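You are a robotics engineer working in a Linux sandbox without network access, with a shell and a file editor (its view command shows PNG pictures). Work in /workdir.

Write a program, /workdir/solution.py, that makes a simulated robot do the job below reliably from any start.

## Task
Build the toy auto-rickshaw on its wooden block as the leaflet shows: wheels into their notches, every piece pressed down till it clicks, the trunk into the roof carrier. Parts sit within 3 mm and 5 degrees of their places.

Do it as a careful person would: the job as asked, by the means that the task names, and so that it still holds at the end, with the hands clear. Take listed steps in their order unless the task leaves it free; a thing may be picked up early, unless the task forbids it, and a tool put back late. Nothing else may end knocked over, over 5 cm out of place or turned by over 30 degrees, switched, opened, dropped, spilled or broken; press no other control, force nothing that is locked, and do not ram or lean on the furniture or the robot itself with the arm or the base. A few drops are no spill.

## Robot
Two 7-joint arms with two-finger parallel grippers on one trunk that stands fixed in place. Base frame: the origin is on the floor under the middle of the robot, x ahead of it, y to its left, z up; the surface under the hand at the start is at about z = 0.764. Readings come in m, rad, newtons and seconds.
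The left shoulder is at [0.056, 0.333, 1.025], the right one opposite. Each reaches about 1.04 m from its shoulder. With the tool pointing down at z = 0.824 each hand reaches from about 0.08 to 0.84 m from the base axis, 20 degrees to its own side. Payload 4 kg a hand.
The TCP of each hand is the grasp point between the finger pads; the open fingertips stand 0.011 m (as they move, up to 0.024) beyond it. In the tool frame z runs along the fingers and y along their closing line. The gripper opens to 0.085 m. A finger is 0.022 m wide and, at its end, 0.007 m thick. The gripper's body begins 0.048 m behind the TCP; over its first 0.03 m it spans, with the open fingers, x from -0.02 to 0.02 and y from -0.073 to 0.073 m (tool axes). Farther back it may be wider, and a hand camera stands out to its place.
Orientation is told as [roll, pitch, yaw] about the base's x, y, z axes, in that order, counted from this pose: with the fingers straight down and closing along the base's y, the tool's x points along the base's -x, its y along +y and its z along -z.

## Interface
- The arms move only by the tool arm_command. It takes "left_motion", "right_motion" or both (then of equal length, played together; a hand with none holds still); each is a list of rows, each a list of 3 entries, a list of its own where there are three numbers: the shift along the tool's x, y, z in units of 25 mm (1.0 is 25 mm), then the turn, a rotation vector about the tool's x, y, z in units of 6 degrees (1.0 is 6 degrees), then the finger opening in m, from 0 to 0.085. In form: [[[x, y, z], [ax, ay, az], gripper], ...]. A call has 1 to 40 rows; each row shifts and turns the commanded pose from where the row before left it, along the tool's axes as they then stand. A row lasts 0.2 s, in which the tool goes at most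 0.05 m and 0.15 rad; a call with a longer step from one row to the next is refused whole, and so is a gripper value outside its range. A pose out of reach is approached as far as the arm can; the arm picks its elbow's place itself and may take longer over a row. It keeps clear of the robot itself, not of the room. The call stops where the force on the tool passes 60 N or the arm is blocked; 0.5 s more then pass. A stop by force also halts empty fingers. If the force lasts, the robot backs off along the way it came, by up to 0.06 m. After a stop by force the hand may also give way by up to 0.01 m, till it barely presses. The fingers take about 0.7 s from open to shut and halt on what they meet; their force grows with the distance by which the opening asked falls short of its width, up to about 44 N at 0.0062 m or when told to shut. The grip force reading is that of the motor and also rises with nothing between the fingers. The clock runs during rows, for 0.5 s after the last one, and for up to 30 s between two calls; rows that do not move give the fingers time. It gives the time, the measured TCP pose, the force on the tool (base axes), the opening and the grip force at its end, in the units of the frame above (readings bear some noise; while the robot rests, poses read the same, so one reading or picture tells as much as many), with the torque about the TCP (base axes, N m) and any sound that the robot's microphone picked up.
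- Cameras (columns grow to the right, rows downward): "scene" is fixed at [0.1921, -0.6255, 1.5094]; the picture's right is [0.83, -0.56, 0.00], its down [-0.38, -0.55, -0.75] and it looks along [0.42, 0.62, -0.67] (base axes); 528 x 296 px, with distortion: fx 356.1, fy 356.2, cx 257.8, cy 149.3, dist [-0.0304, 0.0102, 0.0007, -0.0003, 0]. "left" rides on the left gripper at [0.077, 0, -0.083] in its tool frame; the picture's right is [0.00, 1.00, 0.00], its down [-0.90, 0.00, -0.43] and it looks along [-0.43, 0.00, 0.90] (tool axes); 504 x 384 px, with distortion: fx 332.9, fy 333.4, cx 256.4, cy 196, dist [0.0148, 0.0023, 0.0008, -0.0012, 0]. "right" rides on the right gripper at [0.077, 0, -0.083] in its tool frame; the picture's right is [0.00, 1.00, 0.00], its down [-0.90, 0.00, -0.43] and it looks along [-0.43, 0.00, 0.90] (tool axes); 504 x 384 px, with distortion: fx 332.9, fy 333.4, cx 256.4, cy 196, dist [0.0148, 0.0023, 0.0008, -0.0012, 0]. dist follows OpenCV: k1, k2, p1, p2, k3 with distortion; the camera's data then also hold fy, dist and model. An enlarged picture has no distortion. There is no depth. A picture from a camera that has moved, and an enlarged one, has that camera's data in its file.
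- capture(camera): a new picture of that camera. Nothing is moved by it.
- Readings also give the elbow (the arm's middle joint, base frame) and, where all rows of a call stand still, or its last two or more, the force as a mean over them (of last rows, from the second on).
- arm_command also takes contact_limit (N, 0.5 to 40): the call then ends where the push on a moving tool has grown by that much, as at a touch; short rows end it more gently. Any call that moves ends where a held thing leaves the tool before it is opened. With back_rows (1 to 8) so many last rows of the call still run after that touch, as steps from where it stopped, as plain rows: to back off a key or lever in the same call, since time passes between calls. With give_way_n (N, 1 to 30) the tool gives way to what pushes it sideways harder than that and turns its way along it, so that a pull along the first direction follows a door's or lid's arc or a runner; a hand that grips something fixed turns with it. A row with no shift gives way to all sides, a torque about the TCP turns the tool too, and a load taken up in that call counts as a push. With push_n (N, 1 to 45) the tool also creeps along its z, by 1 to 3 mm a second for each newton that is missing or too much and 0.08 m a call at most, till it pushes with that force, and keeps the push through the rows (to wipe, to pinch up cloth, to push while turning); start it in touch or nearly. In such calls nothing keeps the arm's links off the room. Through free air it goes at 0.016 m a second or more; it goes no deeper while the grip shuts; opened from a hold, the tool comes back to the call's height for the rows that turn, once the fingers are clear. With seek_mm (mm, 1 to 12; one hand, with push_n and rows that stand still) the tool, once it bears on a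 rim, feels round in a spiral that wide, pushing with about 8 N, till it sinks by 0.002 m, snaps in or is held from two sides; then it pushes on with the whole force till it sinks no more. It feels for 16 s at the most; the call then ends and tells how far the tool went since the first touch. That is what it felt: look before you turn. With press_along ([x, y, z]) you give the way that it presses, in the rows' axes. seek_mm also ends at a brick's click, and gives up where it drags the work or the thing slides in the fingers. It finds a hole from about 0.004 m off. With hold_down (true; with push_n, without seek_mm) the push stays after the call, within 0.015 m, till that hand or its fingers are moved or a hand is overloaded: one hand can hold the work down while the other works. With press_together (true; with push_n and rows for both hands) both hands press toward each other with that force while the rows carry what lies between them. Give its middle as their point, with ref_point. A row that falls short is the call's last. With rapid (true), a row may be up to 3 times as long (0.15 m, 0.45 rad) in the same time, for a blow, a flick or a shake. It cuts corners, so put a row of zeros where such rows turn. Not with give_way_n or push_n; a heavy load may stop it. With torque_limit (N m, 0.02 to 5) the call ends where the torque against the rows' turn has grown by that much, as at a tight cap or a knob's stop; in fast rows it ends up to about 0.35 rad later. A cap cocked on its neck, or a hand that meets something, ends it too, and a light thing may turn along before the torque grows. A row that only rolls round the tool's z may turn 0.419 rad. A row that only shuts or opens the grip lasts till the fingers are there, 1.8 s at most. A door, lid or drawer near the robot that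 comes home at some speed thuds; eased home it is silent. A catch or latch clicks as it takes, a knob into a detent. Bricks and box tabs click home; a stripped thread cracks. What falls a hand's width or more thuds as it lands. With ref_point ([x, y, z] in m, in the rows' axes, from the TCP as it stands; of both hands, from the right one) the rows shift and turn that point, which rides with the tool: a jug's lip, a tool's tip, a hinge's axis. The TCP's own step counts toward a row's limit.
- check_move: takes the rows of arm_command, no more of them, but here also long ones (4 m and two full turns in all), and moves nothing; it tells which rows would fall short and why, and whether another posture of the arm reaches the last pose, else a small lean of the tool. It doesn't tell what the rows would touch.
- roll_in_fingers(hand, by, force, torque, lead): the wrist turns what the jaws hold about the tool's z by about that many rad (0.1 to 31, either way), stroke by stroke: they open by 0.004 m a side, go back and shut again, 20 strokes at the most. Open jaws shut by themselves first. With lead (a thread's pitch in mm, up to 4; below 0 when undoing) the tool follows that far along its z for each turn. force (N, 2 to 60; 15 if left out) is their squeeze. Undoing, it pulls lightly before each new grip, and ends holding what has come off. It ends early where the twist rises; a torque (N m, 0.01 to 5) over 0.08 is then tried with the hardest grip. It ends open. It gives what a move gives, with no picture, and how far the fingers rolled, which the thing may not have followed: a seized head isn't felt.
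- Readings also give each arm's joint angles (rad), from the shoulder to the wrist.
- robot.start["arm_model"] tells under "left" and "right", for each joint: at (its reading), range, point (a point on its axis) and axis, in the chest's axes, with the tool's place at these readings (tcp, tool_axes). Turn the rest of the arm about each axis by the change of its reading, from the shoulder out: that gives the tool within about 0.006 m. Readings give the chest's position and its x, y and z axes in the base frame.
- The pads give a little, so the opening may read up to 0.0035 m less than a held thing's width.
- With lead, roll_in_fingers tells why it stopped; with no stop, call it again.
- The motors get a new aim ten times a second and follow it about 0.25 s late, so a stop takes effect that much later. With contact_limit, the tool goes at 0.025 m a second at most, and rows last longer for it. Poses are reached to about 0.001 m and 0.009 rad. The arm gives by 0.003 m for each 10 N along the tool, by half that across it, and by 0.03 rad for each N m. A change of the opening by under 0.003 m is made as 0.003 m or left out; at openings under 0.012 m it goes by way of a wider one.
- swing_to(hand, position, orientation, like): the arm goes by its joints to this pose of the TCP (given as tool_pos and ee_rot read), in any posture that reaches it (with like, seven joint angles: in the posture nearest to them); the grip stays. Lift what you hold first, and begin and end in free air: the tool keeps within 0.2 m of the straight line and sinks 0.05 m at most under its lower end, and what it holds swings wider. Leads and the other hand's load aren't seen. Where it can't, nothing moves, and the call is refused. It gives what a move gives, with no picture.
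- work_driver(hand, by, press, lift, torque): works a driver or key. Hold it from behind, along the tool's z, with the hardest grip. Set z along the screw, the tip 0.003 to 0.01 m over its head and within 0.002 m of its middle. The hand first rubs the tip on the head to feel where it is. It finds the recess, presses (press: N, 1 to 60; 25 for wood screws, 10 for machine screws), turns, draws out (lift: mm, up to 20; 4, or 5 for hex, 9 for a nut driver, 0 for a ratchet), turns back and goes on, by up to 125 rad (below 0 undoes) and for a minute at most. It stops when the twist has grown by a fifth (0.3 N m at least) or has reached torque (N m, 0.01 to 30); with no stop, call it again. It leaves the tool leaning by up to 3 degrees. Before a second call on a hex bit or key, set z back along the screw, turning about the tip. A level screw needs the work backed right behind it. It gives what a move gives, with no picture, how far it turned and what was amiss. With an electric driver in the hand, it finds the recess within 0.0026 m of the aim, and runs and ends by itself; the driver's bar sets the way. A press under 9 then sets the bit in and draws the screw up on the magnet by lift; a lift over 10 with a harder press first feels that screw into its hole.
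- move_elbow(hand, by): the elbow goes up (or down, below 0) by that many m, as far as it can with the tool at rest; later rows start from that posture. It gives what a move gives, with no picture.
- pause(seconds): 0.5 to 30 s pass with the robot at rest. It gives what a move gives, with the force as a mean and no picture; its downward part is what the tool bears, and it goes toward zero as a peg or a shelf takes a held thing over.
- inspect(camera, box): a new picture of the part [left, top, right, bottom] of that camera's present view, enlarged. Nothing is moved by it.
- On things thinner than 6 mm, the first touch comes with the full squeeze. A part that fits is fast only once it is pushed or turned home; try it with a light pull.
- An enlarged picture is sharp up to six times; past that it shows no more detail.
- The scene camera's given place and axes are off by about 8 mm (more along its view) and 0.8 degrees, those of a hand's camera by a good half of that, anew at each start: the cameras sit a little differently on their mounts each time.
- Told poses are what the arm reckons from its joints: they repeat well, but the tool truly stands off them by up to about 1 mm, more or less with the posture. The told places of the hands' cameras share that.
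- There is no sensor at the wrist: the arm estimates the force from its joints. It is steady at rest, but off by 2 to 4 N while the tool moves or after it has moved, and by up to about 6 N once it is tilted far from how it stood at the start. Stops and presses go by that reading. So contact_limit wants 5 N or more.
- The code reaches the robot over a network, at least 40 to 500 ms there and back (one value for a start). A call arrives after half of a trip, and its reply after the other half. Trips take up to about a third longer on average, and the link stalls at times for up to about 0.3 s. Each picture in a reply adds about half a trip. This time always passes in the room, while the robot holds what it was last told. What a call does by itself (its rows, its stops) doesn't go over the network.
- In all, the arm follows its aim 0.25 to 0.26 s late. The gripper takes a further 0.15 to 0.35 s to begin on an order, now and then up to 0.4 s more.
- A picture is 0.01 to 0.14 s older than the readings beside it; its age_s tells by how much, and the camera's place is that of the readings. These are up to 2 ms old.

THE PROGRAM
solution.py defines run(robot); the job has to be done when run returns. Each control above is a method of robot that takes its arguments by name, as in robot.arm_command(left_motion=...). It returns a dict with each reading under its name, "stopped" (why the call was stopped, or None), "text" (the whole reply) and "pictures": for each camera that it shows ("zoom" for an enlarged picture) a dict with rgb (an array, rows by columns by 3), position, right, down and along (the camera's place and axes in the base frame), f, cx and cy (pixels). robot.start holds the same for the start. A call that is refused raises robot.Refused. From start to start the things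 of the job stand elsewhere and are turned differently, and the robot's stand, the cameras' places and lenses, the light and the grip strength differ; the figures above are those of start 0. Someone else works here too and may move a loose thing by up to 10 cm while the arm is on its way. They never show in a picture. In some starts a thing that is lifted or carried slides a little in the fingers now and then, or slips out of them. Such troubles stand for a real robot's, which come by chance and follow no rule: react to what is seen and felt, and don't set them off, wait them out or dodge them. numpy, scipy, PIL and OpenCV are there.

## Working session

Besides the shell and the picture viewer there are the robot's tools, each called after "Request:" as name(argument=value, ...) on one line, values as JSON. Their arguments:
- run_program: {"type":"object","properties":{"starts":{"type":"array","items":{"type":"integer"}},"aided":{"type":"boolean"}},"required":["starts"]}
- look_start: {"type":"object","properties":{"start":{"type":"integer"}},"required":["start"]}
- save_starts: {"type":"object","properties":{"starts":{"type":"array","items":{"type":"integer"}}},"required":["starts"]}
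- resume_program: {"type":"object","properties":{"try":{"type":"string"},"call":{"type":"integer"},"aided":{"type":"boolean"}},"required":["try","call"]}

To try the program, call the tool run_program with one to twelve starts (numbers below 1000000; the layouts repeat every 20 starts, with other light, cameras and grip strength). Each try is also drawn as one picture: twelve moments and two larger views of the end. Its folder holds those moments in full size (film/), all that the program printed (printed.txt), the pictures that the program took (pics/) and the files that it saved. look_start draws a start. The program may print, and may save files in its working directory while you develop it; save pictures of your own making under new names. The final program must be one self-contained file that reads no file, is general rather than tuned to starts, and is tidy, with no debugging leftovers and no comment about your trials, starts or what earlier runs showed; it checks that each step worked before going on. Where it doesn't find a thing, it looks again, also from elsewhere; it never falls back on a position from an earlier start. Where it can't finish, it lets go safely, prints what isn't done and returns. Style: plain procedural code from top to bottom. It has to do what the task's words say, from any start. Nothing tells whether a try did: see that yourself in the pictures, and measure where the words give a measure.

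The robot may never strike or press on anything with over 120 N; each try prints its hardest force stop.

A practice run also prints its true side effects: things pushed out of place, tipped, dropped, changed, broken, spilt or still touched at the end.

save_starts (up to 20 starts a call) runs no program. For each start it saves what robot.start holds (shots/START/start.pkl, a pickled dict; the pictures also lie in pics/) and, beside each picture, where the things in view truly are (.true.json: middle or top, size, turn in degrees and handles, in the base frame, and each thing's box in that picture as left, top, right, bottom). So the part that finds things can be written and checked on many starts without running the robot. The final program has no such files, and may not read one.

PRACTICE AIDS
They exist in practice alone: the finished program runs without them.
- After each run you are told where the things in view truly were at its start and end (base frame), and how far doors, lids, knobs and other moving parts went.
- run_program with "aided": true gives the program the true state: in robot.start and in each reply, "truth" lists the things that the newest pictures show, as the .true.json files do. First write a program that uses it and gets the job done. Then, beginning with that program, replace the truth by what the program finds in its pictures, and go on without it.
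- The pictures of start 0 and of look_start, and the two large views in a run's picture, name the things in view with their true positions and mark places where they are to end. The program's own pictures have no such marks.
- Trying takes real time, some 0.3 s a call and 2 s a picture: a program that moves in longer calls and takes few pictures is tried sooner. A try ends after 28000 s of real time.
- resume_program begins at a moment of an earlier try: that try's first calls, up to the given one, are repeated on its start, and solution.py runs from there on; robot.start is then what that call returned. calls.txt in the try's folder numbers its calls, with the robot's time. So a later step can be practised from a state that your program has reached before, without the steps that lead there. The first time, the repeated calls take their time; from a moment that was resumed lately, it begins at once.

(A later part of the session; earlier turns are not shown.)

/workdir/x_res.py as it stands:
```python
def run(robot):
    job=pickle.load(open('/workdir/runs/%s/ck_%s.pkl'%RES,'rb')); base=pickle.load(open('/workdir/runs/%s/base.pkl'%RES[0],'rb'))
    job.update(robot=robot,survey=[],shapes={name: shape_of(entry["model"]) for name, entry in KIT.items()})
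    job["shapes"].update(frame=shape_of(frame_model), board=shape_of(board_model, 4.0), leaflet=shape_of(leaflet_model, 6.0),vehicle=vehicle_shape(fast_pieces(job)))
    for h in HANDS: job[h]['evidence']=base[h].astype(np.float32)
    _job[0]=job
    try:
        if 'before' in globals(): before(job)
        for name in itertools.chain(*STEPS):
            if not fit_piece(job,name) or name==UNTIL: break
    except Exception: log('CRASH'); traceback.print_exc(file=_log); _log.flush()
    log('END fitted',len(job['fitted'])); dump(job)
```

```bash
cd /workdir && wc -l src/*.py && cat build.sh lg.sh res.sh
```

```text
    17 src/0_head.py
   254 src/a_geo.py
   241 src/b_models.py
   114 src/c_edge.py
   200 src/d_arm.py
    77 src/e_cam.py
    60 src/f_colour.py
    58 src/f_world.py
    96 src/g_scan.py
    66 src/h_cal.py
   125 src/i_find.py
   189 src/j_survey.py
   288 src/k_grasp.py
   114 src/l_sight.py
   270 src/l_work.py
    26 src/m_run.py
  2195 total
#!/bin/bash
# usage: build.sh [extra files] -> solution.py
cd /workdir; python - "$@" <<'PY'
import glob,sys
open('solution.py','w').write('\n\n\n'.join(open(f).read().strip('\n') for f in sorted(glob.glob('src/*.py'))+sys.argv[1:])+'\n')
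PY
#!/bin/bash
# usage: lg.sh run_start from to [grep -v pattern]
awk -v a=$2 -v b=$3 '$1+0>=a && $1+0<=b' runs/$1/log.txt | grep -v "ease_off\|changed by as much\|pick_up.*True\|insert.*-> True\|set_down.*True${4:+\|$4}" | sed 's/contact_limit://; s/  */ /g; s/ clock:.*//; s/follow //; s/stopped in row//; s/; the commanded.*//; s/lean0 //; s/-0\.0\b/0/g; s/\b0\.0\b/0/g; s/, / /g' | cut -c1-170
#!/bin/bash
# usage: res.sh run_start piece until [extra.py] -> builds a resume program, prints the call number
echo "RES=('$1','${2// /_}'); UNTIL='$3'" > x_cfg.py; ./build.sh x_dev.py x_cfg.py x_res.py $4; grep "== $2" runs/$1/log.txt
```

```bash
cd /workdir && cat src/l_sight.py src/l_work.py src/m_run.py
```

```text
# ---------------------------------------------------------------- following the work by sight

def step_grid(first, second, axis, reach, pitch=1.2 * MM, count=10):
    """Small steps along two directions and about an axis, as rows of shift and turn."""
    k = np.array(list(itertools.product(range(-count, count + 1), repeat=3)))
    return np.c_[k[:, :2] @ np.array([first, second]) * pitch, k[:, 2:] * axis * min(1.25 * pitch / reach, 35 * pitch)]


def likeliest_step(job, name, T, views, steps, pivot, pitch):
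    """The pose, of those that the steps about the pivot lead to, whose edges and colours the views bear out best."""
    shape, blockers = job["shapes"][name], known_things(job, [name])
    turns = rotation(steps[:, 3:]).swapaxes(1, 2)
    merit = -0.002 * np.linalg.norm(steps * np.repeat([1, shape["reach"]], 3), axis=1) / pitch

    def pixels_of(view, points):
        return project(view, (carry(T, points) - pivot) @ turns + (pivot + steps[:, None, :3]))[0]

    for view in views:
        edges = edges_in_view(shape, T, view, blockers, 140)
        if len(edges["p"]) < 10:
            continue
        scale = min(1, project(view, pivot)[1] / view["f"] / (0.6 * pitch))
        image, valid = (cv2.resize(view[key], None, None, scale, scale, cv2.INTER_AREA) for key in ("image", "free"))
        maps = edge_maps(dict(image=image, valid=valid))
        pixels = pixels_of(view, edges["p"])
        dx, dy = (pixels_of(view, edges["p"] + edges["along"] * MM) - pixels).T
        x, y = np.clip(np.round((pixels + 0.5) * scale - 0.5), 0, np.array(maps.shape[:0:-1]) - 1).astype(int).T
        layers = np.round(np.arctan2(dx, -dy) / np.pi * EDGE_BINS).astype(int) % EDGE_BINS
        merit += np.average(maps[layers, y, x], 0, np.where(edges["soft"], 0.15, 1.0))
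        eye = carry(inverse(T), view["T"][:3, 3])
        probes, paints, signs = colour_probes(shape, eye, visible_edges(shape, eye), 50)
        seen = in_sight(view, carry(T, probes), blockers)
        if seen.any():
            pixels = pixels_of(view, probes[seen])
            merit += 0.5 * (colour_evidence(job, view, pixels, paints[seen]) * sample(view["free"], pixels)) @ signs[seen] / len(signs)
    return nudged(T, steps[merit.argmax()], pivot)


def follow(job, name, T, views, freedom, pivot, stiffness, pitch=1.2 * MM, count=10):
    """Fits a thing that may have slid along two directions and turned about an axis; gives the score and the pose."""
    shape, blockers = job["shapes"][name], known_things(job, [name])
    steps = step_grid(*freedom, shape["reach"], pitch, count)
    results = []
    for start, handicap in ((T, 0), (likeliest_step(job, name, T, views, steps, pivot, pitch), 0.01)):
        U = refine_pose(shape, start, views, blockers, (2.5 * pitch / MM, 2, 1.5, 1, 1, 0.7), stiffness)
        results.append((judge(job, name, U, views) - handicap, U))
    return max(results, key=lambda result: result[0])


def picture_of(job, hand, name, T):
    return take_picture(job, hand, carry(T, job["shapes"][name]["hull"]), 0.016)


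def track(job, hand, name):
    """Corrects the pose of a resting piece by a picture from close by; tells whether the piece is still there."""
    T = job["poses"][name]
    score, found = follow(job, name, T, [picture_of(job, hand, name, T)], np.eye(3), carry(T, job["shapes"][name]["middle"]),
                          stiffness_of(3, 0.2, 1, 5))
    if score > 0.4:
        job["poses"][name] = found
    else:
        forget(job, name, T)
    return score > 0.4


def see_vehicle(job, hand, view, freedom, stiffness):
    """The vehicle's pose as the view shows it past the piece in the working hand, or None."""
    T = job["poses"]["frame"]
    view = dict(view, blockers=view["blockers"] + [(dict(shape, shrink=-2 * MM), U) for shape, U in hand_things(job, hand)[2:]])
    view["free"] = cv2.erode(1 - silhouette(view, view["blockers"]), np.ones((5, 5)))
    score, found = follow(job, "vehicle", T, [view], freedom, T[:3, 3], stiffness, count=7)
    return found if score > 0.3 else None


def both_views(job, hand, name, T):
    """Pictures of a piece near the pose T from the working hand and from the other, which watches from its lookout.

    The vehicle is set to where the working hand's camera finds it, and the other camera is shifted to agree with that.
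    So the small errors of both arms drop out."""
    frame = job["poses"]["frame"]
    own, other = (picture_of(job, camera, "vehicle", frame) for camera in (hand, OTHER[hand]))
    views = [picture_of(job, hand, name, T)]
    found = see_vehicle(job, hand, own, np.eye(3), stiffness_of(2, 0.02, 0.01, 0.3))
    if found is not None:
        shift_board(job, levelled(shifted(found, EZ * (frame[2, 3] - found[2, 3]))))
    found = see_vehicle(job, hand, other, other["T"][:3, :3].T * [[1], [1], [0]], stiffness_of(0.7, 0.7, 0.01, 0.02))
    if found is not None:
        view = picture_of(job, OTHER[hand], name, T)
        views.append(dict(view, T=job["poses"]["frame"] @ inverse(found) @ view["T"]))
    return views


def check_grip(job, hand):
    """Sees how the piece sits in the fingers, where it may have slid and turned; tells whether it could be made out."""
    arm, name = job[hand], job[hand]["holds"]
    views = both_views(job, hand, name, arm["tool"] @ arm["grip"])
    T, R = arm["tool"] @ arm["grip"], np.kron(np.eye(2), arm["tool"][:3, :3])
    stiffness = R @ np.diag(8 / np.r_[np.full(3, MM), np.radians([0.7, 1.5, 0.7])] ** 2) @ R.T
    for pitch, count in ((1.2 * MM, 10), (3 * MM, 12)):
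        score, found = follow(job, name, T, views, arm["tool"][:3, [0, 2, 1]].T, arm["tool"][:3, 3], stiffness, pitch, count)
        if score > 0.38:
            arm["grip"] = inverse(arm["tool"]) @ found
            return True
    return False


def inspect_piece(job, hand, name):
    """Corrects the pose of a piece that was let go in the vehicle; tells whether it could be made out there."""
    views = both_views(job, hand, name, job["poses"][name])
    T = job["poses"][name]
    score, found = follow(job, name, T, views, T[:3, [0, 2, 1]].T, T[:3, 3], stiffness_of(2, 3, 3, 3), count=7)
    if score > 0.3:
        job["poses"][name] = found
    return score > 0.3
# ---------------------------------------------------------------- handling a piece

STAND_OFF, LOW_HOVER, OVERHANG = 45, 0.012, 0.075
HOPS = [np.zeros(3), *about(EZ, np.arange(0, 360, 60)) @ EX * 0.0018, *about(EZ, np.arange(30, 360, 60)) @ EX * 0.0033]


def lower(job, hand, depth, force, stride=1.5 * MM):
    """Lowers the tool slowly by the depth or till it meets the force."""
    move(job, hand, [shifted(job[hand]["tool"], -EZ * depth)], stride, rest=2, contact_limit=force)


def ease_off(job, hand, free):
    """Raises the tool till it bears about as little as it did in free air."""
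    for _ in range(4):
        push = job[hand]["force"][2] - free
        if push > 5:
            move(job, hand, [shifted(job[hand]["tool"], EZ * (push - 2) / 4 * MM)], 3 * MM, rest=2)


def push_down(job, hand, free, force, lowest):
    """Pushes down step by step till a click is heard, the tool bears the force or it has sunk to the lowest height."""
    arm, clicks = job[hand], job["clicks"]
    for _ in range(9):
        missing = force - (arm["force"][2] - free)
        if job["clicks"] > clicks or missing < 3 or arm["tool"][2, 3] < lowest:
            break
        move(job, hand, [shifted(arm["tool"], -EZ * min(3, missing / 3.5) * MM)], 1.5 * MM, rest=2)
    ease_off(job, hand, free)


def let_go(job, hand, opening):
    arm = job[hand]
    set_opening(job, hand, opening)
    arm["holds"], arm["stays"] = None, False
    move(job, hand, [arm["tool"] @ offset(0, 0, -STAND_OFF)], 0.012, rest=2)


def pick_up(job, name, plan):
    """Takes the piece, from where it lies or from the other hand, and lifts it; tells whether the hand holds it."""
    hand, arm, planned, giver = plan["hand"], job[plan["hand"]], job["poses"][name], giver_of(job)
    set_opening(job, hand, plan["come"])
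    if not travel(job, hand, planned @ plan["lean"] @ plan["grasp"] @ offset(0, 0, -STAND_OFF), rest=2):
        return False
    if not track(job, hand, name):
        return False
    T = job["poses"][name]
    goal = T @ plan["lean"] @ plan["grasp"]
    if distance_between(T, planned) > 0.012 or hand_clearance(goal, plan["come"], obstacles(job, [name]), MM) < 0.3 * MM:
        return False
    move(job, hand, [goal @ offset(0, 0, 10 - STAND_OFF), goal], 0.005, rest=2, contact_limit=10)
    arm["held_width"] = plan["width"]
    miss = inverse(arm["tool"]) @ goal
    if np.linalg.norm(miss[:3, 3]) < 0.003:
        set_opening(job, hand, 0)
    forget(job, name, T)
    if arm["opening"] or not still_held(arm):
        let_go(job, hand, plan["come"])
        return False
    arm["holds"] = name
    arm["grip"] = rigid(rotation(rotation_vector(miss[:3, :3]) * EY), miss[:3, 3] * [1, 0, 1]) @ inverse(plan["grasp"])
    if giver:
        let_go(job, giver, min(WIDEST, job[giver]["width"] + 10))
    else:
        move(job, hand, [shifted(arm["tool"], EZ * 0.018)], 0.005, rest=1)
    return True


def bring_over(job, hand, end):
    """Carries the held piece to a height over its end pose where it is clear of everything."""
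    arm, things = job[hand], obstacles(job)
    load = job["shapes"][arm["holds"]], arm["grip"]
    tools = [shifted(end @ inverse(arm["grip"]), EZ * height) for height in np.arange(0.025, 0.13, 0.01)]
    tools = [tool for tool, strain in zip(tools, postures(hand, tools)[1]) if strain < np.inf]
    if not tools:
        return False
    goal = max(tools, key=lambda tool: hand_clearance(tool, arm["width"], things, 0.012, load))
    return travel(job, hand, goal, rest=2)


def come_down(job, hand, goal, height):
    """Lines the tool up over the goal, then lowers it to the height over it."""
    level = rigid(goal[:3, :3], np.r_[goal[:2, 3], max(job[hand]["tool"][2, 3], goal[2, 3] + height)])
    move(job, hand, [level, shifted(goal, EZ * height)], 0.005, rest=2, contact_limit=8)


def hold_out(job, name, plan):
    """Holds the piece where the other hand can take it; tells whether it got there."""
    arm = job[plan["hand"]]
    arm["stays"] = travel(job, plan["hand"], plan["end"] @ inverse(arm["grip"]), rest=2)
    return arm["stays"]


def set_down(job, name, plan):
    """Stands the held piece on the board; tells whether it got there."""
    hand, arm = plan["hand"], job[plan["hand"]]
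    if not bring_over(job, hand, plan["end"]):
        return False
    check_grip(job, hand)
    goal, free = plan["end"] @ inverse(arm["grip"]), arm["force"][2]
    come_down(job, hand, goal, 0.005)
    lower(job, hand, arm["tool"][2, 3] - goal[2, 3] + 0.002, 5, 0.7 * MM)
    ease_off(job, hand, free)
    job["poses"][name] = shifted(plan["end"], (arm["tool"][:3, 3] - goal[:3, 3]) * [1, 1, 0])
    let_go(job, hand, plan["go"])
    return True


def nearly_home(job, name, T):
    """Whether the piece at this pose is in its notch or tray, or has its peg in the socket."""
    home = job["poses"]["frame"] @ KIT[name]["place"]
    x, y, z = T[:3, 3] - home[:3, 3]
    if KIT[name]["clicks"]:
        return np.hypot(x, y) < 0.003 and z < 0.0052 and alike(name, T, home) < 9
    return np.linalg.norm([x, y, z]) < 0.0024 and alike(name, T, home) < (9 if KIT[name]["twins"] is ROLLING else 4)


def insert(job, name, plan):
    """Lowers the held piece into its place, pushes it as hard as the grip allows and lets go; tells whether it went in.

    Where its peg lands on the rim, the piece is lifted, looked at again and tried a little to the sides."""
    hand, arm, clicks = plan["hand"], job[plan["hand"]], job["clicks"]
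    home, clicking = inverse(job["poses"]["frame"]) @ plan["end"], KIT[name]["clicks"]
    if not bring_over(job, hand, plan["end"]):
        return False
    for count in (0, 1, 1, 7, 13):
        if not still_held(arm) or not check_grip(job, hand):
            return False
        end = job["poses"]["frame"] @ home
        goal = end @ inverse(arm["grip"])
        lever = np.linalg.norm((goal - end)[:2, 3])
        if hand_clearance(goal, arm["width"], obstacles(job), MM) < -2 * MM:
            return False
        come_down(job, hand, goal, LOW_HOVER)
        for hop in HOPS[:count]:
            if hop.any():
                come_down(job, hand, shifted(goal, hop), LOW_HOVER)
            free = arm["force"][2]
            lower(job, hand, arm["tool"][2, 3] - goal[2, 3] + 0.002, 10 if clicking else 5)
            if job["clicks"] > clicks or arm["tool"][2, 3] - goal[2, 3] < (0.005 if clicking else 0.003):
                firm = clicking and job["clicks"] == clicks and home[0, 3] < OVERHANG
                push_down(job, hand, free, min(38, 0.6 / lever) if firm else 0, goal[2, 3] - 0.002)
                if job["clicks"] > clicks or (check_grip(job, hand) and nearly_home(job, name, arm["tool"] @ arm["grip"])):
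                    job["poses"][name] = job["poses"]["frame"] @ home
                    let_go(job, hand, plan["go"])
                    return True
                count = 0
            move(job, hand, [shifted(arm["tool"], EZ * max(0.004, goal[2, 3] + LOW_HOVER - arm["tool"][2, 3]))], 0.005, rest=2)
            if not count or not still_held(arm):
                break
    return False


def press_poses(job, name, hands, room):
    """The hand and the tool pose that put shut fingertips on the piece's top, as near over its peg as there is room."""
    shape, T = job["shapes"][name], job["poses"][name]
    top = shape["skin"]["p"][shape["skin"]["n"][:, 2] > 0.95]
    top = top[~hidden(shape, EZ * 2.0, top)]
    top = top[np.argsort(np.linalg.norm(top[:, :2], axis=1))[:400:4]]
    turns = about(EZ, np.arange(0, 360, 30)) @ levelled(T)[:3, :3] @ POINTING_DOWN
    tools = np.array([rigid(R, point + EZ * fingertip(0) * MM) for point in carry(T, top) for R in turns])
    lever = np.repeat(np.linalg.norm(top[:, :2], axis=1), len(turns))
    bounds = np.ravel([lever / 0.004 + reach_cost(job, hand, tools, 0 * lever) + room(tools) for hand in hands])
    others = obstacles(job, [name])

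    def tightness(k):
        tool = tools[k % len(tools)]
        gap = min(hand_clearance(shifted(tool, EZ * up), 0, others, 4 * MM) for up in (-0.003, 0.01))
        return 3 * MM / gap if gap > MM and hand_clearance(shifted(tool, EZ * 3 * MM), 0, [(shape, T)], 3 * MM) > 2 * MM else np.inf

    k, _ = cheapest(bounds, tightness)
    return (None, None) if k is None else (hands[k // len(tools)], tools[k % len(tools)])


def touch_top(job, name, hands=HANDS, room=lambda tools: 0):
    """Brings shut fingertips down on the piece; gives the hand and the force that it bore in free air."""
    hand, goal = press_poses(job, name, hands, room)
    if hand is None:
        return None, 0
    set_opening(job, hand, 0)
    if not travel(job, hand, shifted(goal, EZ * 0.03), rest=2):
        return None, 0
    come_down(job, hand, goal, 0.006)
    free = job[hand]["force"][2]
    lower(job, hand, 0.011, 8)
    return hand, free


def press_home(job, name):
    """Presses the piece, whose peg is in its socket, down with shut fingers; gives the hand that did.

    Where the piece lies beyond the block, the other hand holds the vehicle's rear down meanwhile."""
    forward, holder, hands, room = job["poses"]["frame"][:3, 0], None, HANDS, lambda tools: 0
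    if KIT[name]["place"][0, 3] > OVERHANG:
        rear = "left" if forward[1] < 0 else "right"
        holder, _ = touch_top(job, "passenger seat", [rear], lambda tools: 3 + 3 * tools[:, :3, 0] @ forward)
    if holder:
        move(job, holder, [], rest=3, push_n=12, hold_down=True)
        job[holder]["stays"] = True
        hands, room = [OTHER[holder]], lambda tools: 3 - 3 * tools[:, :3, 0] @ forward
    hand, free = touch_top(job, name, hands, room)
    if hand:
        push_down(job, hand, free, 50, job[hand]["tool"][2, 3] - 0.006)
    for used in filter(None, (hand, holder)):
        move(job, used, [shifted(job[used]["tool"], EZ * 0.045)], 0.01, rest=2)
        job[used]["stays"] = False
    if hand and holder:
        park(job, holder)
    return hand


def put_aside(job, hand):
    """Frees the hand: a piece that it still holds is lowered onto a free part of the board."""
    arm, name = job[hand], job[hand]["holds"]
    shape, T = job["shapes"][name], arm["tool"] @ arm["grip"]
    job["poses"].pop(name, None)
    if arm["width"] > 0.8:
        bottom = carry(T, shape["hull"])[:, 2].min()
        base = np.r_[carry(T, shape["middle"])[:2], bottom]
        for spot in free_spots(job, name, min(shape["reach"], 0.04)):
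            if bring_over(job, hand, shifted(T, spot - base)):
                lower(job, hand, 0.13, 6, 3 * MM)
                break
    forget(job, name, arm["tool"] @ arm["grip"])
    let_go(job, hand, min(WIDEST, max(arm["width"], arm["held_width"]) + 12))


def make_fast(job, hand, name, clicks):
    """Checks the piece that was let go at its place and presses it till it clicks; tells whether it is home."""
    if job["clicks"] > clicks:
        return True
    home = inverse(job["poses"]["frame"]) @ job["poses"][name]
    if not inspect_piece(job, hand, name) or not nearly_home(job, name, job["poses"][name]):
        return False
    if not KIT[name]["clicks"]:
        return True
    hand = press_home(job, name)
    if hand is None or job["clicks"] > clicks:
        return hand is not None
    return inspect_piece(job, hand, name) and distance_between(job["poses"][name], job["poses"]["frame"] @ home) < 0.7 * MM


def fit_piece(job, name):
    """Brings the piece to its place, finding it anew as often as it gets away; tells whether it sits there."""
    for _ in range(14):
        if giver := giver_of(job):
            park(job, OTHER[giver])
            job["poses"].pop(name, None)
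            if not still_held(job[giver]) or not check_grip(job, giver):
                put_aside(job, giver)
                continue
            job["poses"][name] = job[giver]["tool"] @ job[giver]["grip"]
        elif name not in job["poses"] and not search(job, name):
            return False
        plan, clicks = plan_move(job, name), job["clicks"]
        if plan is None:
            put_aside(job, giver) if giver else forget(job, name, job["poses"][name])
        elif not pick_up(job, name, plan):
            continue
        elif not dict(place=insert, stop=set_down, handover=hold_out)[plan["kind"]](job, name, plan):
            put_aside(job, plan["hand"])
        elif plan["kind"] == "place":
            home = inverse(job["poses"]["frame"]) @ job["poses"][name]
            if make_fast(job, plan["hand"], name, clicks):
                if KIT[name]["clicks"]:
                    job["poses"][name] = job["poses"]["frame"] @ home
                job["fitted"].append(name)
                job["shapes"]["vehicle"] = vehicle_shape(fast_pieces(job))
                return True
            forget(job, name, job["poses"][name])
    return False
# ---------------------------------------------------------------- the job

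STEPS = [("rear axle", "front wheel"), ("floor", "mudguard"), ("driver seat", "passenger seat", "headlamp"), ("handlebar",),
         ("rear shell", "cowl"), ("windscreen",), ("right door", "left door"), ("canopy",), ("roof carrier", "trunk")]


def build(job):
    if not get_bearings(job):
        return
    for name in KIT:
        if name not in job["poses"]:
            locate(job, name, job["survey"])
    for name in itertools.chain(*STEPS):
        if not fit_piece(job, name):
            return


def run(robot):
    job = start_job(robot)
    build(job)
    if giver := giver_of(job):
        put_aside(job, giver)
    for hand in HANDS:
        park(job, hand)
    missing = [name for name in KIT if name not in job["fitted"]]
    print("Not fitted: " + ", ".join(missing) if missing else "The rickshaw is built.")
```

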